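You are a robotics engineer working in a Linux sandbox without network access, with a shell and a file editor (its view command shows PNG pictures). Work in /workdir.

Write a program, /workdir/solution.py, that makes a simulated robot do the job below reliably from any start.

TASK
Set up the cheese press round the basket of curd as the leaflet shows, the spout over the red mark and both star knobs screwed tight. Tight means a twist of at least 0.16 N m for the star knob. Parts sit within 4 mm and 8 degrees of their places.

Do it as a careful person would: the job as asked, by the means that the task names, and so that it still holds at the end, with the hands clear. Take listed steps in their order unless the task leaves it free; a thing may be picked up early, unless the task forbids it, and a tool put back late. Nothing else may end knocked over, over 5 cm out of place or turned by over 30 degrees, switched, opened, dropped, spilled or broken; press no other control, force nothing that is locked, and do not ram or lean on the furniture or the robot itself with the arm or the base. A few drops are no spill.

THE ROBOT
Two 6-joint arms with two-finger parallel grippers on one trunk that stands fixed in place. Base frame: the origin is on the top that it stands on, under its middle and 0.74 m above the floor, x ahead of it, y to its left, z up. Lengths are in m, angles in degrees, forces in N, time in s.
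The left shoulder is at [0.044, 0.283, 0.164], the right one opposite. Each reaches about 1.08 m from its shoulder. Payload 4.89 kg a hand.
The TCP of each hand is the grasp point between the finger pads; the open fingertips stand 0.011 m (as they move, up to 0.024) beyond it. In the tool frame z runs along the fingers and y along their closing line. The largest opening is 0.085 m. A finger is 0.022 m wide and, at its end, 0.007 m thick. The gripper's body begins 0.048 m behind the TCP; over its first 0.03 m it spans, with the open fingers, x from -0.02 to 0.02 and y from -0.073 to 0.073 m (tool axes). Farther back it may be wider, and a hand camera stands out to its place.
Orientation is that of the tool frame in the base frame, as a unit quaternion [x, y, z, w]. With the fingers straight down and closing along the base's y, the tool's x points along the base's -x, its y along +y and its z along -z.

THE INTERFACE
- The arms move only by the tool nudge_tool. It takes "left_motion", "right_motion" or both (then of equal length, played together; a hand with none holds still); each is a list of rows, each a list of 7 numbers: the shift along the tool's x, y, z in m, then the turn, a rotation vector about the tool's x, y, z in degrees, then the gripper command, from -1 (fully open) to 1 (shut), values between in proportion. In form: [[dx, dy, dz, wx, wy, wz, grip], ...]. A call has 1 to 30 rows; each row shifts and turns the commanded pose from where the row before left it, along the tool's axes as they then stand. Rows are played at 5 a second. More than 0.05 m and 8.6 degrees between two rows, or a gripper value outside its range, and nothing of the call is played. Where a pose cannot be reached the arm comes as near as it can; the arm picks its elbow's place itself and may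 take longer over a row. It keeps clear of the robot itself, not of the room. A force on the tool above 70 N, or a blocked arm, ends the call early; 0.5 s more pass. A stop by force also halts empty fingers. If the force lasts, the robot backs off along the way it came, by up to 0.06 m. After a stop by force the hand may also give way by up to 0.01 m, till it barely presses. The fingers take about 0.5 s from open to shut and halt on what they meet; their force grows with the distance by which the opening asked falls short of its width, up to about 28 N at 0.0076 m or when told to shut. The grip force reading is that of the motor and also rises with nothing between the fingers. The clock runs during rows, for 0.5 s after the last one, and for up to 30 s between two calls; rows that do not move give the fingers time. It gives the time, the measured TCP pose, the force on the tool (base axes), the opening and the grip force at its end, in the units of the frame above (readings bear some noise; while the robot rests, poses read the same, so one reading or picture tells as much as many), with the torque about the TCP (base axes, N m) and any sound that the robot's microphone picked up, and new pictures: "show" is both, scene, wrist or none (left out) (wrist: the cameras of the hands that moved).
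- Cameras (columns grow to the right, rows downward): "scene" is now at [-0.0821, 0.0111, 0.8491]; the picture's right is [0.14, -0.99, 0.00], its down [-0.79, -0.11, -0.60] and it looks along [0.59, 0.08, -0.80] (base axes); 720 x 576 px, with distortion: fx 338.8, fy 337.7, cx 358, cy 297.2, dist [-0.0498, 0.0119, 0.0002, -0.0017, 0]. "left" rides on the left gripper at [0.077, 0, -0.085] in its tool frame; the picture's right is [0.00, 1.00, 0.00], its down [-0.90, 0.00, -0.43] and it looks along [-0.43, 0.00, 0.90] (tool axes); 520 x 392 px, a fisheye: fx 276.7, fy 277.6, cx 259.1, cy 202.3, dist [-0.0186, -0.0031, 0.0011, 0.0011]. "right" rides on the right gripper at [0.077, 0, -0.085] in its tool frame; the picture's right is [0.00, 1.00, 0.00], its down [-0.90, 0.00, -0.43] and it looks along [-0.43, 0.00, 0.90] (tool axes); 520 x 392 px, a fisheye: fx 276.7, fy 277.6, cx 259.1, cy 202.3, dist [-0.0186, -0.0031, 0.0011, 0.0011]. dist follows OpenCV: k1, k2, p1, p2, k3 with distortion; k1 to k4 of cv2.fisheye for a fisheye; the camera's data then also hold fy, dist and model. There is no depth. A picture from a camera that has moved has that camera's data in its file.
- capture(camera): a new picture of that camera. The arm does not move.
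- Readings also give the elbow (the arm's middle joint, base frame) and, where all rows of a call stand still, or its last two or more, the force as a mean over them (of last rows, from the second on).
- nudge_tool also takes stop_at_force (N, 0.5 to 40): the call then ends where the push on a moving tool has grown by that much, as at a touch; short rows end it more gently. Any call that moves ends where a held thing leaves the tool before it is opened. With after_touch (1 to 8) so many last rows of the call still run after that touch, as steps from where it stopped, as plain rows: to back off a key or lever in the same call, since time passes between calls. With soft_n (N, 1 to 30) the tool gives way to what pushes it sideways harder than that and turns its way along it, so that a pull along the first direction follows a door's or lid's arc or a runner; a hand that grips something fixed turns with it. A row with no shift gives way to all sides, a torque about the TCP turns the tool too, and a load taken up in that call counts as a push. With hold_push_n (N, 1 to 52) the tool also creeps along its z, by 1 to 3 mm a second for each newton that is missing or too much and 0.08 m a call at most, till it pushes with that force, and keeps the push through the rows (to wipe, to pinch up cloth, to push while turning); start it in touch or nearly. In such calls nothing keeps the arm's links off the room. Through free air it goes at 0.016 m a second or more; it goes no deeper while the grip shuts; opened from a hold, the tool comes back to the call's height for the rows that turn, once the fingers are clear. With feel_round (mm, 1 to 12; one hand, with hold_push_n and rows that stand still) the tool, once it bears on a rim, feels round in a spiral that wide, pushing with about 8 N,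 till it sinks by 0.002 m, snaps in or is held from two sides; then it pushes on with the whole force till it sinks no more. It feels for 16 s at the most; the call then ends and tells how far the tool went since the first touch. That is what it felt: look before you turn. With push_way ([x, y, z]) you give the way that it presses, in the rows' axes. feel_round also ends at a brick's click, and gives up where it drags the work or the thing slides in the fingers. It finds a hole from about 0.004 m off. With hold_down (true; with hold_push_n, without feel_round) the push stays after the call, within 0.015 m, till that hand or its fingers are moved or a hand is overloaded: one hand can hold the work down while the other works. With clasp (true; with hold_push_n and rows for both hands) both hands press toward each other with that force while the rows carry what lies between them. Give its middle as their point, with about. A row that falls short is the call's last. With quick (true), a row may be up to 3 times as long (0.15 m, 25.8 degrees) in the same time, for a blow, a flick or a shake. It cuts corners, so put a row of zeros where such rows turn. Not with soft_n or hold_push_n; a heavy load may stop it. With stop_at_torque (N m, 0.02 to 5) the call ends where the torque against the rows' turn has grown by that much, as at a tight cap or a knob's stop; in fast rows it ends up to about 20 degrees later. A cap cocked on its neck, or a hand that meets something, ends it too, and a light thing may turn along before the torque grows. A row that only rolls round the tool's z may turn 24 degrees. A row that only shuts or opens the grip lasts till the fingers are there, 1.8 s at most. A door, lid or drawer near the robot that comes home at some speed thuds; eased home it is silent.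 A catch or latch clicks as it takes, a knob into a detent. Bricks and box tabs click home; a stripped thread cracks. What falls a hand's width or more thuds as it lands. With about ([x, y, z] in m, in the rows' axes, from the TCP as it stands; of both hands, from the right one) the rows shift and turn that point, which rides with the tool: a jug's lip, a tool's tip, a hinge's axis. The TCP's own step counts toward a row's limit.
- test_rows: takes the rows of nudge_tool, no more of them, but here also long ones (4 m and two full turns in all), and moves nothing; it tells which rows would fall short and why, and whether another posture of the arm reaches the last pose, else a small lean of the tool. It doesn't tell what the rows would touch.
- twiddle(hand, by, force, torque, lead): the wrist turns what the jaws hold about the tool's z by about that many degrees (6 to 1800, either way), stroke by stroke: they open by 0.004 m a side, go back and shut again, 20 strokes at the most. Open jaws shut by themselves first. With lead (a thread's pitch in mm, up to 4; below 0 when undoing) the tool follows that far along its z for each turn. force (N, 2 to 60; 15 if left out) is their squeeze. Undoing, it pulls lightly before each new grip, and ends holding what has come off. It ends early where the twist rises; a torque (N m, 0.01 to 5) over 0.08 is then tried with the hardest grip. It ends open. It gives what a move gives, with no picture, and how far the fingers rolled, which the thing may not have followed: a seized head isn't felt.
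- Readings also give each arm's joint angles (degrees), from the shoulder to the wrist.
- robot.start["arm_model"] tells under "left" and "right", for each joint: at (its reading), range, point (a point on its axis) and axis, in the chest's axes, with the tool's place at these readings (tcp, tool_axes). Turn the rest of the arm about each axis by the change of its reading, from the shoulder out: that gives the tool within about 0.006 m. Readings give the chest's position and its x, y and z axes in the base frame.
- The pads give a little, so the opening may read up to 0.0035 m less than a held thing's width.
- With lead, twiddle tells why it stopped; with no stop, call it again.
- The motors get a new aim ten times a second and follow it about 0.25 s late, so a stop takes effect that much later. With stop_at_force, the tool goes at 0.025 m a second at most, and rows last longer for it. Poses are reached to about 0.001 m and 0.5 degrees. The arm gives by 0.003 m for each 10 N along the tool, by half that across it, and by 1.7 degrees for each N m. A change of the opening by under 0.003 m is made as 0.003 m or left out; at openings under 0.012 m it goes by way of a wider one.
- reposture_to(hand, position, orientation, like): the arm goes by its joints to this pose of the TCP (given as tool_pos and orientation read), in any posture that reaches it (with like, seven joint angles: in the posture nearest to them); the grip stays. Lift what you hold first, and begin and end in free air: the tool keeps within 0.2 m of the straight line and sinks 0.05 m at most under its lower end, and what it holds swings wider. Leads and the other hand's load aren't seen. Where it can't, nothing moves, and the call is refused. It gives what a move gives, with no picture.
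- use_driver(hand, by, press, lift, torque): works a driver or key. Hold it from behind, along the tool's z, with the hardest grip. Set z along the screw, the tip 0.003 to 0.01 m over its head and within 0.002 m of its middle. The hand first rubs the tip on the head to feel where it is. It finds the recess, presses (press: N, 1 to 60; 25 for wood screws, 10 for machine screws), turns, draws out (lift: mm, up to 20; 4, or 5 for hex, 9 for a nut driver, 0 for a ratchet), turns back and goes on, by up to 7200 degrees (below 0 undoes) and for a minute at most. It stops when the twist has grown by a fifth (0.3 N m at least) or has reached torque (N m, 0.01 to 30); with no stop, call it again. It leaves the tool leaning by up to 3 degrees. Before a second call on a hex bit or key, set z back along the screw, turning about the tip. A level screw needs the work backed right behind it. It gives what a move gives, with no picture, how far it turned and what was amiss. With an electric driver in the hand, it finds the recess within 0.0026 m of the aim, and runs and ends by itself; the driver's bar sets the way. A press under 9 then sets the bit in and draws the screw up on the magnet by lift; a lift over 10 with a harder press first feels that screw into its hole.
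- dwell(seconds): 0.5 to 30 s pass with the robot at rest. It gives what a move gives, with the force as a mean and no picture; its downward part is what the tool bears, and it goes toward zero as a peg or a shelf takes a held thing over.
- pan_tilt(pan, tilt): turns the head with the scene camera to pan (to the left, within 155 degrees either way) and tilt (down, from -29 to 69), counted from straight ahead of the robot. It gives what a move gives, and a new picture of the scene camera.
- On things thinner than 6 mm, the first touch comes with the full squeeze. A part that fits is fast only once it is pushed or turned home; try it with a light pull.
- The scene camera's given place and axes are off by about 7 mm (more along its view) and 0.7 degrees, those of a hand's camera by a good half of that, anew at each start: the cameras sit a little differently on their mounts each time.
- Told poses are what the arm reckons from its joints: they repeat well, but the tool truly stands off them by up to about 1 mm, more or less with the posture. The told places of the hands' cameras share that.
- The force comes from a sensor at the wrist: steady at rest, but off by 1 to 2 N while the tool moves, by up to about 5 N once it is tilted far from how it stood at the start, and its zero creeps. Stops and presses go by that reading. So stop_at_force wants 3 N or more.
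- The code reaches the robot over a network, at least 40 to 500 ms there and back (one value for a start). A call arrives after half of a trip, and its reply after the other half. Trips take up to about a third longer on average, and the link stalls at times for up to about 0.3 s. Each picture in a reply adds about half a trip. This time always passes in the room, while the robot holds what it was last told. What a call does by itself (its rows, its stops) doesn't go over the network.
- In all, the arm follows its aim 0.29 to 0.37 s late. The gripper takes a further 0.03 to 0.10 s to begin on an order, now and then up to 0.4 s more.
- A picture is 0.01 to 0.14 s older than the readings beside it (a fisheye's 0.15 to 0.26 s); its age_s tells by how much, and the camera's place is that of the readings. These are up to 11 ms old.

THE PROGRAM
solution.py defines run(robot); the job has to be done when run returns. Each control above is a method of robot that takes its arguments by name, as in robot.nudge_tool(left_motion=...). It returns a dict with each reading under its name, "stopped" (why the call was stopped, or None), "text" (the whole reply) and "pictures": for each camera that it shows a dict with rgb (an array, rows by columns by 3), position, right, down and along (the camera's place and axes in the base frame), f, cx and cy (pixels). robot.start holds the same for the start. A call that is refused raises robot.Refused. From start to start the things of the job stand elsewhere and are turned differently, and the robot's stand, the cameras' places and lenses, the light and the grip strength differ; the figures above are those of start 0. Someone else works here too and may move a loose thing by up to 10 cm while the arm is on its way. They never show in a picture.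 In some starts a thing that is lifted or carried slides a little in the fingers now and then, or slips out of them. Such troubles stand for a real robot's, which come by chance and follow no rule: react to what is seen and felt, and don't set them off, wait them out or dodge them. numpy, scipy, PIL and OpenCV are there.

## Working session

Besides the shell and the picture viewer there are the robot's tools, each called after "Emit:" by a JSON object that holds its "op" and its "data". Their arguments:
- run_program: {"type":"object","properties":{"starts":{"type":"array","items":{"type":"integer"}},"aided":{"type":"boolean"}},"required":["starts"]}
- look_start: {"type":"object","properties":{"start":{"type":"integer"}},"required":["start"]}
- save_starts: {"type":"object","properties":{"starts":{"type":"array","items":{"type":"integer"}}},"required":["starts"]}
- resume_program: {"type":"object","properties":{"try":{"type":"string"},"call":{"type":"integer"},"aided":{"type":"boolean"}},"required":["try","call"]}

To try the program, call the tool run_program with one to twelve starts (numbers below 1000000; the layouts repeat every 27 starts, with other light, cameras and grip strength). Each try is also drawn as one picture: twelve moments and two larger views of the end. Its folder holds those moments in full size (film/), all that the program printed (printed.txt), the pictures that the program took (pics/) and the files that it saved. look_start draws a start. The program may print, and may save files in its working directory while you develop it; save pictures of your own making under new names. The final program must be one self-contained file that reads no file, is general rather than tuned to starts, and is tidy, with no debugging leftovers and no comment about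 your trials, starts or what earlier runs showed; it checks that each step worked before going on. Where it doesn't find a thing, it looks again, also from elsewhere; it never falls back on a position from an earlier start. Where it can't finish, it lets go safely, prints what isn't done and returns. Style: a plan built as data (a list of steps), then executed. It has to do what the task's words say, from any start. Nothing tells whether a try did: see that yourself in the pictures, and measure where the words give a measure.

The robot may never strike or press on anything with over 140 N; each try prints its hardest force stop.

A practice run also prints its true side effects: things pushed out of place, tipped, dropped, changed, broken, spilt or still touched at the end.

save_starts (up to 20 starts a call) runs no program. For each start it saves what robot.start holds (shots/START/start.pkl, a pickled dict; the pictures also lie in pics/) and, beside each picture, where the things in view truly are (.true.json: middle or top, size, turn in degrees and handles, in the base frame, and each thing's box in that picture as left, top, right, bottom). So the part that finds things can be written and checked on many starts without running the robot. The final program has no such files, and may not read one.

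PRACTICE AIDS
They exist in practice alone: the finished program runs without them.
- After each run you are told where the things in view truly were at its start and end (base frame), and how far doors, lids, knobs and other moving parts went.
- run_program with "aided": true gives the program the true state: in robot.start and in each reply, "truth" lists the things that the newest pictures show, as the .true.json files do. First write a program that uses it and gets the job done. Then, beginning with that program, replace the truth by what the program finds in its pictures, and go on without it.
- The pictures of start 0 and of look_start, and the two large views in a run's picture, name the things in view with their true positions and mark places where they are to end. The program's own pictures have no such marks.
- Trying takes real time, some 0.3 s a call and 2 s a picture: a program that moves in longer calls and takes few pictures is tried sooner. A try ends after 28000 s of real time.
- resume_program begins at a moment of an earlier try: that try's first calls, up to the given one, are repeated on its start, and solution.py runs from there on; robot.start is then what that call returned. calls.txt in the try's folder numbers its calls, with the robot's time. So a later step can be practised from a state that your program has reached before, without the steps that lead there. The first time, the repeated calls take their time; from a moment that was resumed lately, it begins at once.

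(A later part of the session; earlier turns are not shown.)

```bash
cd /workdir && tail -n 4 src/c_shapes.py; cat src/e_arm.py src/f_bench.py
```

```text
    BAR: holds(pose(z=0.014) @ DOWN, 0.008, 0.04, 0.06, 30) + holds(endwise(0.01, 0.014), 0.008, 0.02, 0.034, 30),
    COLLAR: (holds(across(0.012), 0.006, 0.026, 0.04) + holds(across(0.006), 0.006, 0.026, 0.04)
             + holds(endwise(0.009), 0.006, 0.018, 0.03)),
    KNOB: holds(across(0.019), 0.008, 0.038, 0.054, 105) + holds(pose(0, -0.003, 0.0035, 90), 0.001, 0.022, 0.036, 60)}


# ---------------------------------------------------------------- driving an arm

class Setback(Exception):
    """Something did not go as it should."""


class Defeat(Setback):
    """Something failed in such a way that another try is of no use."""


class Arm:
    """One arm with its latest readings. Every move starts from the measured pose."""

    def __init__(self, robot, hand):
        self.robot, self.hand = robot, hand
        self.camera = Camera(robot.start["pictures"][hand])
        self.calibrated = False
        self.held = None            # the thing in its fingers, with its frame counted from the tool's
        self.read(robot.start)
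        self.eye = apply(inverse(self.tool), robot.start["pictures"][hand]["position"])
        self.grip = float(np.clip(1 - 2 * self.gap / WIDE_OPEN, -1, 1))

    def read(self, reply):
        self.reply = reply
        self.tool = twist(reply[f"{self.hand}_tool_pos"])
        self.tool[:3, :3] = Rotation.from_quat(reply[f"{self.hand}_orientation"]).as_matrix()
        self.joints = np.delete(reply[f"{self.hand}_joint angles"], 2)
        self.gap = reply[f"{self.hand}_finger_gap"]
        self.force = np.array(reply[f"{self.hand}_wrist_force"])
        self.moment = np.array(reply[f"{self.hand}_moment"])

    @property
    def load(self):
        return self.held.balls() if self.held else NO_BALLS

    def holds(self):
        return self.held is not None and self.gap > 0.002

    def elbow_up(self):
        """Whether the arm stands in the posture that joints_for reckons with."""
        ahead, _ = arm_axes(self.hand, -SIDE[self.hand] * np.radians(self.joints[0]))
        return self.joints[2] > 0 and ahead @ (self.tool[:3, 3] - arm_base(self.hand)) > 0

    def balls(self):
        return np.vstack([arm_balls(self.hand, self.joints),
                          moved_balls(self.tool, np.vstack([hand_balls(round(self.gap, 3)), self.load]))])

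    def play(self, poses, **options):
        """Goes through the poses, one a row, and tells whether nothing stopped it."""
        rows = [[*map(float, apply(inverse(a), b[:3, 3])), *map(float, turn_between(a, b)), self.grip]
                for a, b in zip([self.tool] + poses, poses)]
        for first in range(0, len(rows), 30):
            self.read(self.robot.nudge_tool(**{f"{self.hand}_motion": rows[first:first + 30]}, **options))
            if self.reply["stopped"]:
                return False
        return True

    def follow(self, poses):
        """Goes through free air, and makes sure that it arrives."""
        arrived = self.play(poses)
        if not arrived or np.linalg.norm(self.tool[:3, 3] - poses[-1][:3, 3]) > 0.012:
            raise Setback(f"the {self.hand} arm did not arrive ({self.reply['stopped'] or 'it fell short'})")

    def refold(self, goal):
        """Goes to a pose by its joints, elbow up, and tells whether it could."""
        try:
            self.read(self.robot.reposture_to(
                hand=self.hand, position=goal[:3, 3].tolist(), orientation=Rotation.from_matrix(goal[:3, :3]).as_quat().tolist(),
                like=np.insert(joints_for(self.hand, goal), 2, 0).tolist()))
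        except self.robot.Refused:
            return False
        return self.elbow_up()

    def move(self, goal, step=0.02):
        self.follow(line(self.tool, goal, step))

    def settle(self, goal, within):
        """Moves to the goal, and makes up for what is missing."""
        for _ in range(4):
            self.move(goal, 0.015)
            if apart(self.tool, goal) < within and np.abs(turn_between(self.tool, goal)).max() < 0.4:
                break

    def feel(self, goal, force=4.0, step=0.002):
        """Moves gently toward the goal, and tells whether it touched something on the way."""
        return not self.play(line(self.tool, goal, step), stop_at_force=force)

    def rest(self, rows=3, **options):
        return self.play([self.tool] * rows, **options)

    def jaws(self, gap):
        self.grip = float(np.clip(1 - 2 * gap / WIDE_OPEN, -1, 1))
        self.rest(1)

    def look(self):
        self.rest(1, show="wrist")
        fingers = moved_balls(self.tool, hand_balls(round(self.gap, 3), camera=False)) + (0, 0, 0, 0.002)
        return View(self.camera, {**self.reply["pictures"][self.hand], "position": apply(self.tool, self.eye)}, fingers)


# ---------------------------------------------------------------- what stands where, and the ways between

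HOVER = 0.045           # how far a hand stands back before it takes something
OVER_RODS = 0.215       # the height of a carried part's foot over the press
LOOKOUT = 0.28          # the height of a hand that looks about
BULGES = [(swing, lean, -lean, 0, 0, 0) for lean in (0, 15) for swing in (0, -15, 15)]    # detours, in joint angles
STEEPEST = 62           # how far from upright a hand may be near the table


@dataclass(eq=False)
class Thing:
    shape: Shape
    frame: np.ndarray

    def balls(self):
        return moved_balls(self.frame, self.shape.balls)

    @property
    def askew(self):
        return tilt_of(self.frame) > 1


@dataclass
class Way:
    """How to take a loose part and put it in its place."""
    thing: Thing
    arm: Arm
    grasp: np.ndarray
    width: float
    opening: float
    lean: float = 0.0
    swivel: float = 0.0         # how far round a round part the grasp is taken
    spin: float = 0.0           # the part's yaw on the press
    tilt: float = None          # the part's tilt when it is let go, if it is only brought to a clearing
    score: float = 0.0
    taken: np.ndarray = None    # the part's frame, counted from the tool's, when the fingers closed

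    @property
    def tool(self):
        return self.thing.frame @ pose(yaw=self.swivel) @ self.grasp @ twist(turn=(self.lean, 0, 0))


def backed(tool, distance):
    return tool @ twist((0, 0, -distance))


def balls_of(things):
    return np.vstack([NO_BALLS] + [thing.balls() for thing in things if thing])


def folded(hand):
    """The room that a parked arm takes, however it is turned."""
    return rod_of_balls(arm_base(hand), arm_base(hand) + 0.6 * UP, 0.23, 7)


def facing(hand, point, z, roll=0.0):
    """The fingers straight down over a point, the wrist rolled that far from its middle."""
    x, y = np.subtract(point[:2], arm_base(hand)[:2])
    heading = np.arctan2(y, x) + SIDE[hand] * np.arcsin(min(1.0, WRIST_OFFSET / np.hypot(x, y)))
    return pose(point[0], point[1], z, np.degrees(heading) + roll) @ DOWN


def roll_of(hand, tool):
    return wrap(yaw_of(tool @ DOWN) - yaw_of(facing(hand, tool[:2, 3], 0) @ DOWN))


def within_reach(hand, tool, least=0.0):
    """The pose, drawn toward the arm's base as far as it takes to reach it with a bent elbow, or out to least from it."""
    inward = (arm_base(hand) - tool[:3, 3]) * (1, 1, 0)
    if np.linalg.norm(inward) < least:
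        return shifted(tool, inward * (1 - least / np.linalg.norm(inward)))
    for distance in np.arange(0, np.linalg.norm(inward) - 0.55, 0.006):
        nearer = shifted(tool, inward * distance / np.linalg.norm(inward))
        joints = joints_for(hand, nearer)
        if joints is not None and joints[2] > 22:
            return nearer
    return tool


def swept(hand, poses):
    """Balls that fill the room which an arm takes at any of the poses."""
    postures = [joints for tool in poses if (joints := joints_for(hand, tool)) is not None]
    return np.vstack([whole_arm(hand, joints) for joints in postures])


def room(hand, tool, obstacles, gap=WIDE_OPEN, load=NO_BALLS):
    """The room to spare round an arm at a tool pose; below 0 where it cannot be there."""
    joints = joints_for(hand, tool)
    if joints is None:
        return -1.0
    links = arm_balls(hand, joints)
    gripper = moved_balls(tool, np.vstack([hand_balls(round(gap, 3)), load]))
    return min(room_between(links, obstacles) - 0.008, room_between(gripper, obstacles) - 0.002,
               room_between(gripper, links[:SHOULDER_BALLS]) - 0.015)


def room_by_ground(hand, tool, ground, obstacles, gap, load=NO_BALLS):
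    """The room to spare at a tool pose near the ground, and a step back from it; below 0 where the arm cannot be there."""
    joints = joints_for(hand, tool)
    if joints is None or tilt_of(tool @ DOWN) > STEEPEST:
        return -1.0
    balls = np.vstack([arm_balls(hand, joints), moved_balls(tool, hand_balls(gap))])
    if np.any(balls[:, 2] - balls[:, 3] < np.where(balls[:, 3] < 0.01, ground + 0.0005, max(ground, BOARD_TOP))):
        return -1.0
    return min(room(hand, tool, obstacles, gap, load), room(hand, backed(tool, HOVER), obstacles, gap, load), 0.02)


class Bench:
    """What the robot knows of its workplace."""

    def __init__(self, robot, wanted):
        self.robot = robot
        self.arms = [Arm(robot, hand) for hand in SIDE]
        self.head = Camera(robot.start["pictures"]["scene"])
        self.working = None         # the arm for which the other has made way
        self.press = self.leaflet = self.leaflet_home = None
        self.wanted = wanted        # shape and x on the press of the parts still to be put
        self.loose = []             # parts that have been seen and are not yet on the press
        self.stack = []             # parts on the press, with frames counted from the press's
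        self.clearings = []         # level places, where parts stood at first
        self.astray = set()         # the shapes of parts that have gone missing, and so may lie anyhow
        self.clues = []             # where to look for them first
        self.failures = []          # the arms and tool poses with which taking a part has failed

    def other(self, arm):
        return self.arms[1 - self.arms.index(arm)]

    def stacked(self):
        return moved_balls(self.press.frame, balls_of(self.stack))

    def furniture(self):
        """What is in an arm's way everywhere."""
        return np.vstack([HEAD_POST, balls_of([self.press, self.leaflet])])

    def obstacles(self, but=None):
        return np.vstack([self.furniture(), self.stacked(), balls_of(thing for thing in self.loose if thing is not but)])

    def seat_of(self, shape, x):
        """A part's place in the press's frame: on a rod, or in line with the part below it."""
        middle = self.stack[-1].frame[:2, 3] if shape in (BASKET, DISC, BLOCK) and self.stack else (x, 0)
        return pose(*middle, PARTS[shape].seat)

    # ------------------------------------------------------------ moving about

    def route(self, arm, goal, alone=False):
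        """Poses that lead clear of everything to the goal, or None. Alone, the other arm does not count."""
        obstacles = np.vstack([self.obstacles(), NO_BALLS if alone else self.other(arm).balls() + (0, 0, 0, 0.015)])

        def spare(tool):
            return room(arm.hand, tool, obstacles, arm.gap, arm.load)

        start, least = arm.tool, spare(goal)
        if least < 0 or not arm.elbow_up():
            return None
        for margin, radius, height, bulge in product((0.015, 0.003), (0, 0.32), (0.0, 0.26, 0.31, 0.37, 0.45), BULGES):
            if height == 0 and (apart(start, goal) > 0.12 or any(bulge)):
                continue
            rise, drop = (within_reach(arm.hand, at_height(end, max(height, end[2, 3])), radius) for end in (start, goal))
            first, last = (joints_for(arm.hand, tool) for tool in (rise, drop))
            if first is None or last is None:
                continue
            middle = (first + last) / 2 + bulge
            across = sweep(arm.hand, first, middle) + sweep(arm.hand, middle, last)
            poses = line(start, rise, 0.03) + across + line(drop, goal, 0.03)
            needed = max(-0.5, min(margin, spare(start) - 0.003, least - 0.003))
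            lowest = min(rise[2, 3], drop[2, 3], LOOKOUT) - 0.01
            if all(tool[2, 3] > lowest for tool in across) and all(spare(tool) > needed for tool in poses):
                return in_rows(start, poses)
        return None

    def reach(self, arm, *goals):
        """Goes to the first of the goals to which there is a clear way, and tells whether there was one."""
        self.take_turn(arm)
        poses = next(filter(None, (self.route(arm, goal) for goal in goals)), None)
        if poses:
            arm.follow(poses)
        return bool(poses)

    def travel(self, arm, *goals):
        """Goes to the first of the goals to which there is a clear way, if need be after the other arm has left it."""
        if self.reach(arm, *goals):
            return
        poses = next(filter(None, (self.route(arm, goal, alone=True) for goal in goals)), None)
        if poses:
            self.park(self.other(arm), swept(arm.hand, poses))
        if not self.reach(arm, *goals):
            raise Setback(f"the {arm.hand} arm finds no clear way")

    def beat(self, arm, z):
        """Tool poses along the press and the boards beside it."""
        return [facing(arm.hand, spot, z) for spot in apply(self.press.frame, [(x, 0, 0) for x in np.arange(-0.4, 0.41, 0.05)])]

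    def take_turn(self, arm):
        """Has the other arm make way."""
        if self.working is not arm:
            beat = [within_reach(arm.hand, tool) for z in (0.05, 0.3) for tool in self.beat(arm, z)[::2]]
            if self.other(arm).elbow_up():
                self.park(self.other(arm), swept(arm.hand, beat))
            if not arm.elbow_up():
                self.park(arm, self.other(arm).balls())
            self.working = arm

    def park(self, arm, busy):
        """Folds an arm up high, away from the balls busy and from where the leaflet stands or has to go."""
        base, spots = arm_base(arm.hand), []
        now = np.degrees(np.arctan2(*(arm.tool[:3, 3] - base)[1::-1]))
        stands = np.vstack([self.furniture(), balls_of([self.leaflet_home])])
        for swing, radius, z in product(range(-100, 101, 10), (0.3, 0.4), (0.45, 0.6)):
            tool = facing(arm.hand, apply(pose(*base, now + swing), (radius, 0, 0)), z)
            joints = joints_for(arm.hand, tool)
            if joints is not None and abs(joints[0]) < 75:
                clear = min(room_between(whole_arm(arm.hand, joints), busy) / 0.15,
                            room(arm.hand, tool, stands) / 0.025, 1.0)
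                spots.append((clear - 0.001 * abs(swing) - 0.1 * (z - radius), tool))
        for _, tool in sorted(spots, key=lambda spot: -spot[0]):
            if poses := self.route(arm, tool):
                return arm.follow(poses)
            if not arm.elbow_up() and self.may_refold(arm, tool) and arm.refold(tool):
                return

    def may_refold(self, arm, goal):
        """Whether an arm meets nothing while its joints turn evenly to the elbow-up posture for the goal."""
        obstacles = np.vstack([self.obstacles(), self.other(arm).balls()])
        return all(room_between(whole_arm(arm.hand, joints), obstacles) > 0
                   for joints in np.linspace(arm.joints, joints_for(arm.hand, goal), 40))

    def lookouts(self, arm, point, z=LOOKOUT, rolls=(0, 45, -45, 90, -90)):
        """Poses from which a hand's camera sees a point: over it, else nearer to the press."""
        return [within_reach(arm.hand, facing(arm.hand, (1 - share) * point[:2] + share * self.press.frame[:2, 3], z, roll))
                for share in (0, 0.25, 0.5, 0.75) for roll in rolls]

    # ------------------------------------------------------------ choosing a hand and a grasp

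    def merit(self, way):
        """Favours the arm that is at work, a part that lies high up on the press, and a grasp that has not failed."""
        tool = way.tool
        failed = sum(arm is way.arm and apart(tool, failure) < 0.025 and abs(tool[:3, 1] @ failure[:3, 1]) > 0.8
                     for arm, failure in self.failures)
        return 0.015 * (way.arm is self.working) + 0.05 * (way.thing.frame[2, 3] > 0.1) - 0.045 * failed

    def best_way(self, shape, x, alone=False):
        """The roomiest way to bring a standing part to x on the press, or None. Alone, the other parts do not count."""
        part, target = PARTS[shape], self.press.frame @ self.seat_of(shape, x)
        rods = moved_balls(self.press.frame, PRESS.balls[PRESS.balls[:, 2] > 0.05]) if part.entry < ROD_TOP else NO_BALLS
        round_seat = np.vstack([HEAD_POST, balls_of([self.leaflet]), rods])

        @lru_cache(maxsize=None)
        def at_seat(hand, rounded):
            tool = target @ np.reshape(rounded, (4, 4))
            spare = min(room(hand, raised(tool, lift), round_seat, part.opening) for lift in (0, OVER_RODS - part.seat))
            return min(spare, 0.02) - 2e-5 * abs(roll_of(hand, tool) - part.roll) * (spare > 0)

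        ways = []
        for thing, arm in product((thing for thing in self.loose if thing.shape is shape and not thing.askew), self.arms):
            round_thing = np.vstack([self.furniture() if alone else self.obstacles(but=thing), folded(self.other(arm).hand)])
            for grasp in part.grasps:
                for lean in part.leans:
                    way = Way(thing, arm, grasp, part.width, part.opening, lean)
                    spare = min(room(arm.hand, backed(way.tool, back), round_thing, part.opening) for back in (0, HOVER))
                    if spare > 0:
                        seat, way.spin = max((at_seat(arm.hand, tuple((pose(yaw=spin) @ grasp).round(5).flat)), spin)
                                             for spin in part.spins)
                        way.score = (min(spare, 0.02) + seat - 0.001 * tilt_of(way.tool @ DOWN) - 1e-5 * abs(roll_of(arm.hand, way.tool))
                                     + (0 if alone else self.merit(way)))
                        if seat > 0:
                            ways.append(way)
                        break
        return max(ways, key=lambda way: way.score, default=None)

    def stands(self, arm, thing, grasp, opening, tilt):
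        """Tool poses that set a part down on a clearing at that tilt, the best first."""
        over_origin = FALLEN[thing.shape].lying(tilt) @ grasp
        if tilt_of(over_origin @ DOWN) > STEEPEST or np.min(moved_balls(over_origin, hand_balls(opening)) @ (0, 0, 1, -1)) < -0.002:
            return []
        around = np.vstack([self.obstacles(but=thing), folded(self.other(arm).hand)])
        load, stands = moved_balls(inverse(grasp), thing.shape.balls), []
        for clearing, yaw in product(self.clearings, range(0, 360, 30)):
            tool = pose(*clearing.frame[:3, 3], yaw) @ over_origin
            spare = room_by_ground(arm.hand, tool, TABLE_TOP, around, opening, load)
            if spare > 0 and joints_for(arm.hand, at_height(tool, LOOKOUT)) is not None:
                stands.append((spare + 0.01 * (clearing.shape is thing.shape) - 2e-5 * abs(roll_of(arm.hand, tool)), tool))
        return [tool for _, tool in sorted(stands, key=lambda stand: -stand[0])]

    def rescue(self, shape):
        """The best way to take a part however it lies, and let it go on a clearing as upright as may be; or None."""
        part, ways = PARTS[shape], []
        for thing, arm in product((thing for thing in self.loose if thing.shape is shape), self.arms):
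            around = np.vstack([self.obstacles(but=thing), folded(self.other(arm).hand)])
            ground = FALLEN[shape].foot(thing.frame)
            level = np.degrees(np.arctan2(-thing.frame[2, 0], thing.frame[2, 1]))
            spins = level + np.arange(0, 360, 30) if part.round else np.subtract(part.spins, part.spins[0])
            for spin, (grasp, width, opening), tilt in product(spins, HOLDS[shape], part.stands):
                way = Way(thing, arm, grasp, width, opening, swivel=spin, tilt=tilt)
                pitches = np.array([tilt_of(way.tool @ DOWN), tilt_of(twist(turn=(tilt, 0, 0)) @ grasp @ DOWN)])
                if pitches.max() < STEEPEST and (spare := room_by_ground(arm.hand, way.tool, ground, around, opening)) > 0:
                    way.score = (spare + self.merit(way) - 3e-6 * pitches @ pitches - 0.055 * (tilt % 180 > 0)
                                 - 0.03 * abs(way.tool[2, 1]) - 2e-5 * abs(roll_of(arm.hand, way.tool)))
                    ways.append(way)
        return next((way for way in sorted(ways, key=lambda way: -way.score)
                     if self.stands(way.arm, way.thing, way.grasp, way.opening, way.tilt)), None)

    # ------------------------------------------------------------ keeping track of things

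    def head_view(self, reply=None):
        picture = (reply or self.robot.capture(camera="scene"))["pictures"]["scene"]
        return View(self.head, picture, np.vstack([arm.balls() for arm in self.arms]))

    def seek_press(self, view, play=STANDING):
        """The press near where it was, and turned much as it was: the pan may hide its mark."""
        frame = at_height(upright(find(view, PRESS, self.press.frame[:2, 3], 0.13, play)[0].frame), TABLE_TOP)
        return frame @ pose(yaw=180 * (frame[:3, 0] @ self.press.frame[:3, 0] < 0))

    def refit_press(self, views, newest=None):
        """Measures the press anew, for it may have been nudged."""
        def fitted(frame, views):
            on_press = moved_balls(frame, balls_of(self.stack + [newest]))
            return fit(PRESS, frame, views, 0.005, screens=np.vstack([on_press, self.leaflet.balls()]))

        seen = fitted(self.press.frame, views)
        if seen.quality < 0.5:
            seen = fitted(self.seek_press(views[-1]), views[-1:])
        if seen.quality < 0.5:
            raise Setback("the press is not to be seen")
        self.press.frame = at_height(upright(seen.frame), TABLE_TOP)

    def missing(self):
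        return Counter(shape for shape, _ in self.wanted) - Counter(thing.shape for thing in self.loose)

    def lose(self, thing):
        if thing in self.loose:
            self.loose.remove(thing)
        self.astray.add(thing.shape)
        self.clues.append(thing.frame[:3, 3])

    def check_loose(self, view):
        """Strikes off the standing parts that are gone."""
        for thing in [thing for thing in self.loose if not thing.askew]:
            seen = fit(thing.shape, thing.frame, [view], 0.008, screens=self.obstacles(but=thing))
            if seen.shown > 0.7 and (seen.quality < 0.5 or apart(seen.frame, thing.frame) > 0.015):
                self.lose(thing)

    def note_standing(self, view, middle):
        """Looks round a point for the parts that have not been seen yet."""
        found = [(seen.quality, Thing(shape, upright(seen.frame))) for shape in self.missing() if shape not in self.astray
                 for seen in find(view, shape, middle, 0.21) if seen.quality > shape.sure and seen.shown > 0.6 and seen.whole]
        for _, new in sorted(found, key=lambda item: -item[0]):
            if new.shape in self.missing() and room_between(new.balls(), self.obstacles()) > -0.008:
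                self.loose.append(new)
                self.clearings += [replace(new)] * (new.shape is not BAR)

    def note_fallen(self, views, middle):
        """Looks round a point for the parts that have gone astray."""
        for shape in [shape for shape in self.missing().elements() if shape in self.astray]:
            model, known = FALLEN[shape], np.vstack([self.stacked(), balls_of([self.leaflet] + self.loose)])
            for seen in find_fallen(views, model, middle, known):
                heart = np.append(middle_of(model, seen.frame)[:3, 3], 0)[None]
                if seen.quality > model.sure and room_between(heart, self.obstacles()) > 0:
                    self.loose.append(Thing(shape, seen.frame))
                    break
```

```bash
cd /workdir && sed -n 1,290p src/g_steps.py
```

```text
# ---------------------------------------------------------------- finding things

HEAD_TURNS = ((0, 55), (-35, 50), (35, 50), (0, 68), (-70, 55), (70, 55))


def find_press(bench):
    """Finds the press and the leaflet with the head camera, then measures them with a hand's."""
    for turn in (None,) + HEAD_TURNS:
        view = bench.head_view(bench.robot.pan_tilt(pan=turn[0], tilt=turn[1]) if turn else None)
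        press = find(view, PRESS, (0.45, 0), 0.65, UNCALIBRATED)[0]
        leaflet = find(view, LEAFLET, press.frame[:2, 3], 0.5, UNCALIBRATED, 8)[0]
        if press.quality > PRESS.sure and leaflet.quality > 0.56:
            break
    else:
        raise Setback("the press and its leaflet are not to be seen")
    bench.press = Thing(PRESS, at_height(upright(press.frame), TABLE_TOP))
    bench.leaflet = bench.leaflet_home = Thing(LEAFLET, at_height(upright(leaflet.frame), TABLE_TOP))

    def ease(arm):
        fixed = np.vstack([HEAD_POST, bench.leaflet.balls(), folded(bench.other(arm).hand)])
        return sum(room(arm.hand, tool, fixed, 0.04) > 0 for tool in bench.beat(arm, 0.1))

    calibrate(bench, max(bench.arms, key=ease))
    fit(PRESS, bench.press.frame, [view], 0.025, FIXED, calibrate=True)
    bench.leaflet.frame = at_height(upright(fit(LEAFLET, bench.leaflet.frame, [view], 0.025).frame), TABLE_TOP)


def calibrate(bench, arm):
    """Finds out how a hand's camera sits on its mount, from pictures of the press taken from all round."""
    if arm.calibrated:
        return
    views = []
    for x, z, roll in ((0, 0.27, 0), (0, 0.27, -90), (0.06, 0.35, -90), (0, 0.35, 0), (-0.06, 0.35, 90), (0, 0.27, 90)):
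        goals = [within_reach(arm.hand, facing(arm.hand, apply(bench.press.frame, (x, y, 0)), z, roll)) for y in (0, -0.05)]
        if bench.reach(arm, *goals):
            views.append(arm.look())
    if len(views) < 3:
        raise Setback(f"the {arm.hand} hand cannot look at the press")
    arm.camera.mount = np.eye(4)
    seen = fit(PRESS, bench.seek_press(views[0], UNCALIBRATED), views, 0.012, calibrate=True,
               screens=np.vstack([bench.stacked(), bench.leaflet.balls()]))
    if seen.quality < 0.55:
        raise Setback(f"the {arm.hand} hand does not see the press clearly")
    bench.press.frame, arm.calibrated = at_height(upright(seen.frame), TABLE_TOP), True


def look_at(bench, spot, rolls):
    """A hand's view of a spot, or None where no hand gets near it."""
    for arm in sorted(bench.arms, key=lambda arm: arm is not bench.working):
        goals = [goal for goal in bench.lookouts(arm, spot, rolls=rolls) if np.hypot(*(goal[:2, 3] - spot[:2])) < 0.2]
        if any(room(arm.hand, goal, bench.furniture()) > 0 for goal in goals):
            calibrate(bench, arm)
            if bench.reach(arm, *goals):
                return arm.look()
    return None


def find_parts(bench):
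    """Looks for the missing parts: where they were last, beside the press, then all round it."""
    spots = bench.clues[::-1] + list(apply(bench.press.frame, [
        (x, y, 0) for y in (0, 0.14, -0.14, -0.3, 0.3) for x in (-0.27, 0.27, -0.45, 0.45, 0)]))
    bench.clues, thorough = [], bench.astray.issuperset(bench.missing())
    for spot in spots:
        views = []
        for rolls in ((0, 30, -30), (90, -90, 135, -135)):
            if not bench.missing():
                return
            if view := look_at(bench, spot, rolls):
                views.append(view)
                bench.note_standing(view, spot)
        if len(views) == 2:
            bench.note_fallen(views, spot)
    if missing := bench.missing():
        bench.astray.update(missing)
        raise (Defeat if thorough else Setback)("no " + ", no ".join(shape.name for shape in missing) + " is to be seen")


# ---------------------------------------------------------------- the leaflet

PINCH_OPENING = 0.05
PULLS = 3       # in so many pulls at most the leaflet is slid from one stand to another


def next_pull(bench, start, goal):
    """The arm, its pose in the leaflet's frame, and the stand nearest to the goal that one pull reaches; or None."""
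    stands = [start] + line(start, goal, 0.04)
    around = [np.vstack([HEAD_POST, balls_of([bench.press] + bench.loose), bench.stacked(), Thing(LEAFLET, stand).balls()])
              for stand in stands]
    pulls = []
    for arm, x, pitch, flip in product(bench.arms, np.arange(-0.18, 0.19, 0.06), (0, -30, 30, -45, 45), (0, 180)):
        grasp = twist(LEAFLET_RIDGE + (x, 0, 0), (-30, 0, 0)) @ pose(yaw=flip) @ DOWN @ twist((0, 0, 0.002), (0, pitch, 0))
        spares = list(takewhile(lambda spare: spare > 0, (
            min(room(arm.hand, backed(stand @ grasp, back), balls, PINCH_OPENING) for back in (0, HOVER))
            for stand, balls in zip(stands, around))))
        if len(spares) > 1:
            ease = min(*spares, 0.01) - 0.02 * abs(x) - 1e-4 * abs(pitch) + 0.01 * (arm is bench.working)
            pulls.append((len(spares) + ease, arm, grasp, stands[len(spares) - 1]))
    return max(pulls, key=lambda pull: pull[0])[1:] if pulls else None


def can_slide(bench, start, goal):
    for _ in range(PULLS):
        pull = next_pull(bench, start, goal)
        if pull is None:
            break
        start = pull[2]
        if apart(start, goal) < 0.001:
            return True
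    return False


def measure_leaflet(bench, arm):
    """Measures the leaflet anew; if it is not where it was, the arm makes way for the head to seek it."""
    seen = fit(LEAFLET, bench.leaflet.frame, [bench.head_view(), arm.look()], 0.015)
    if seen.quality < 0.45:
        bench.park(arm, np.vstack([bench.leaflet.balls(), bench.other(arm).balls()]))
        seen = find(bench.head_view(), LEAFLET, bench.leaflet.frame[:2, 3], 0.3, count=8)[0]
    if seen.quality < 0.45:
        raise Setback("the leaflet is not to be seen")
    bench.leaflet = Thing(LEAFLET, at_height(upright(seen.frame), TABLE_TOP))


def pull_leaflet(bench, arm, grasp, goal):
    """Pinches the leaflet by its top edge and slides it over the table."""
    arm.jaws(PINCH_OPENING)
    bench.travel(arm, backed(bench.leaflet.frame @ grasp, HOVER))
    measure_leaflet(bench, arm)
    bench.travel(arm, backed(bench.leaflet.frame @ grasp, HOVER))
    try:
        if arm.feel(bench.leaflet.frame @ grasp, step=0.005):
            raise Setback("the fingers met the leaflet's edge")
        arm.jaws(0)
        if not 0.0005 < arm.gap < 0.012:
            raise Setback("the fingers missed the leaflet")
        arm.feel(goal @ grasp, force=10, step=0.005)
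        bench.leaflet = Thing(LEAFLET, at_height(upright(arm.tool @ inverse(grasp)), TABLE_TOP))
    finally:
        arm.jaws(PINCH_OPENING)
        arm.move(backed(arm.tool, HOVER))
    measure_leaflet(bench, arm)


def slide_leaflet(bench, goal):
    for pulls in range(PULLS + 2):
        if apart(bench.leaflet.frame, goal) < 0.02 and abs(wrap(yaw_of(bench.leaflet.frame) - yaw_of(goal))) < 8:
            return
        pull = pulls <= PULLS and next_pull(bench, bench.leaflet.frame, goal)
        if not pull:
            raise Setback("the leaflet cannot be brought to where it should stand")
        pull_leaflet(bench, *pull)


def make_room(bench):
    """Slides the leaflet toward the robot's middle, if it keeps an arm from a part or from its place."""
    def ease(leaflet):
        now, bench.leaflet = bench.leaflet, leaflet
        ways = [bench.best_way(shape, x, alone=True) for shape, x in bench.wanted if shape not in bench.missing()]
        bench.leaflet = now
        return min((way.score if way else -1 for way in ways), default=0)

    if ease(bench.leaflet) > -1:
        return
    start = bench.leaflet.frame
    inward = np.sign(inverse(start)[0, 3])
    others = np.vstack([HEAD_POST, balls_of([bench.press] + bench.loose)])
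    stands = []
    for distance in np.arange(0.04, 0.45, 0.04):
        leaflet = Thing(LEAFLET, start @ pose(inward * distance))
        if room_between(leaflet.balls(), others) < 0.01 or abs(inverse(leaflet.frame)[0, 3]) > max(0.1, abs(inverse(start)[0, 3])):
            break
        stands.append((ease(leaflet) - 0.02 * distance, leaflet.frame))
    goals = (frame for score, frame in sorted(stands, key=lambda stand: -stand[0])
             if score > -1 and can_slide(bench, start, frame) and can_slide(bench, frame, start))
    goal = next(goals, None)
    if goal is not None:
        slide_leaflet(bench, goal)


def return_leaflet(bench):
    if bench.leaflet:
        slide_leaflet(bench, bench.leaflet_home.frame)


# ---------------------------------------------------------------- taking a part

def choose(bench, shape, x):
    """The way to bring a part to x on the press. One that has fallen or is hemmed in is first stood on a clearing."""
    for _ in range(4):
        find_parts(bench)
        if way := bench.best_way(shape, x):
            return way
        if any(thing.shape is shape and not thing.askew for thing in bench.loose):
            make_room(bench)
            if way := bench.best_way(shape, x):
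                return way
        way = bench.rescue(shape)
        if way is None:
            break
        try:
            take(bench, way)
        finally:
            set_down(bench, way)
    for thing in [thing for thing in bench.loose if thing.shape is shape]:
        bench.lose(thing)
    raise Setback(f"the {shape.name} cannot be reached")


def measure(bench, thing, views, error):
    """Measures a loose part anew, and makes sure that it is still where it was."""
    screens, guess = bench.obstacles(but=thing), thing.frame
    shape, enough = (CLOSE_UP[thing.shape], 0.35) if error < 0.005 else (thing.shape, 0.55)
    if thing.askew:
        shape, enough = FALLEN[thing.shape], 0.35
        seen = (fit_fallen(shape, guess, views, error, screens) if len(views) > 1
                else fit(shape, guess, views, error, STANDING, screens, middle_of(shape, guess)))
    else:
        if len(views) > 1:
            ray = apply(guess, (0, 0, thing.shape.rims[0][0, 2])) - views[0].frame[:3, 3]
            guesses = [shifted(guess, ray * (rest - guess[2, 3]) / ray[2]) for rest in (*shape.rests, guess[2, 3])]
            guess = max((fit(shape, guess, views, error, STANDING, screens) for guess in guesses),
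                        key=lambda seen: seen.quality + 0.03 * any(abs(seen.frame[2, 3] - rest) < 0.0005 for rest in shape.rests)).frame
            free = fit(shape, guess, views, error, ANY_HEIGHT, screens).frame
            guess = free if abs(free[2, 3] - guess[2, 3]) > 0.003 else guess
        seen = fit(shape, guess, views, error, STANDING, screens)
        seen.frame = at_height(upright(seen.frame), guess[2, 3])
    moved = apart(middle_of(shape, seen.frame), middle_of(shape, guess))
    if seen.quality < enough or moved > 1.5 * error or not (seen.whole or error < 0.01):
        raise Setback(f"the {thing.shape.name} is not where it was")
    thing.frame = seen.frame


def close_on(bench, way):
    """Brings open fingers down on a part and shuts them, or else backs off."""
    arm, thing = way.arm, way.thing
    try:
        if arm.feel(way.tool, step=0.004) or np.linalg.norm(arm.tool[:3, 3] - way.tool[:3, 3]) > 0.004:
            raise Setback(f"the fingers did not get down to the {thing.shape.name}")
        if way.tilt is None:
            measure(bench, thing, [arm.look()], 0.002)
        arm.jaws(0)
        if arm.gap < 0.002 or abs(arm.gap - way.width) > (0.0025 if way.tilt is None else 0.0055):
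            raise Setback(f"the fingers did not close well on the {thing.shape.name}")
    except Setback:
        arm.jaws(way.opening)
        arm.move(backed(arm.tool, HOVER))
        raise


def take(bench, way):
    """Comes down on a part, looking on the way, and lifts it."""
    arm, thing = way.arm, way.thing
    calibrate(bench, arm)
    arm.jaws(way.opening)
    try:
        bench.travel(arm, *(within_reach(arm.hand, backed(way.tool, back)) for back in (0.15, 0.11, 0.2)),
                     *bench.lookouts(arm, thing.frame[:3, 3]))
        views = [arm.look()]
        bench.check_loose(views[0])
        if thing not in bench.loose:
            raise Setback(f"the {thing.shape.name} is not where it was")
        measure(bench, thing, views, 0.01)
        bench.travel(arm, backed(way.tool, HOVER))
        measure(bench, thing, views + [arm.look()], 0.006)
        arm.move(backed(way.tool, HOVER - 0.01))
        close_on(bench, way)
    except Setback:
        bench.failures.append((arm, way.tool))
        if thing in bench.loose:
            bench.lose(thing)
        raise
    along = apply(inverse(arm.tool), way.tool[:3, 3]) * (1, 0, 1)
    way.taken = twist(along) @ inverse(way.grasp)
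    arm.held = Thing(thing.shape, way.taken)
    bench.loose.remove(thing)
    arm.move(backed(arm.tool, HOVER), 0.008)


def set_down(bench, way):
    """Lets go of what a hand holds, on a clearing. If it has slipped out, it is sought where it was taken from."""
    arm, shape = way.arm, way.thing.shape
    if arm.held is None:
        return
    for _ in range(3):
        with suppress(Setback):
            if arm.holds():
                stands = bench.stands(arm, way.thing, inverse(arm.held.frame), way.opening, way.tilt or 0)
                bench.travel(arm, *(raised(tool, HOVER) for tool in stands[:12]))
            break
```

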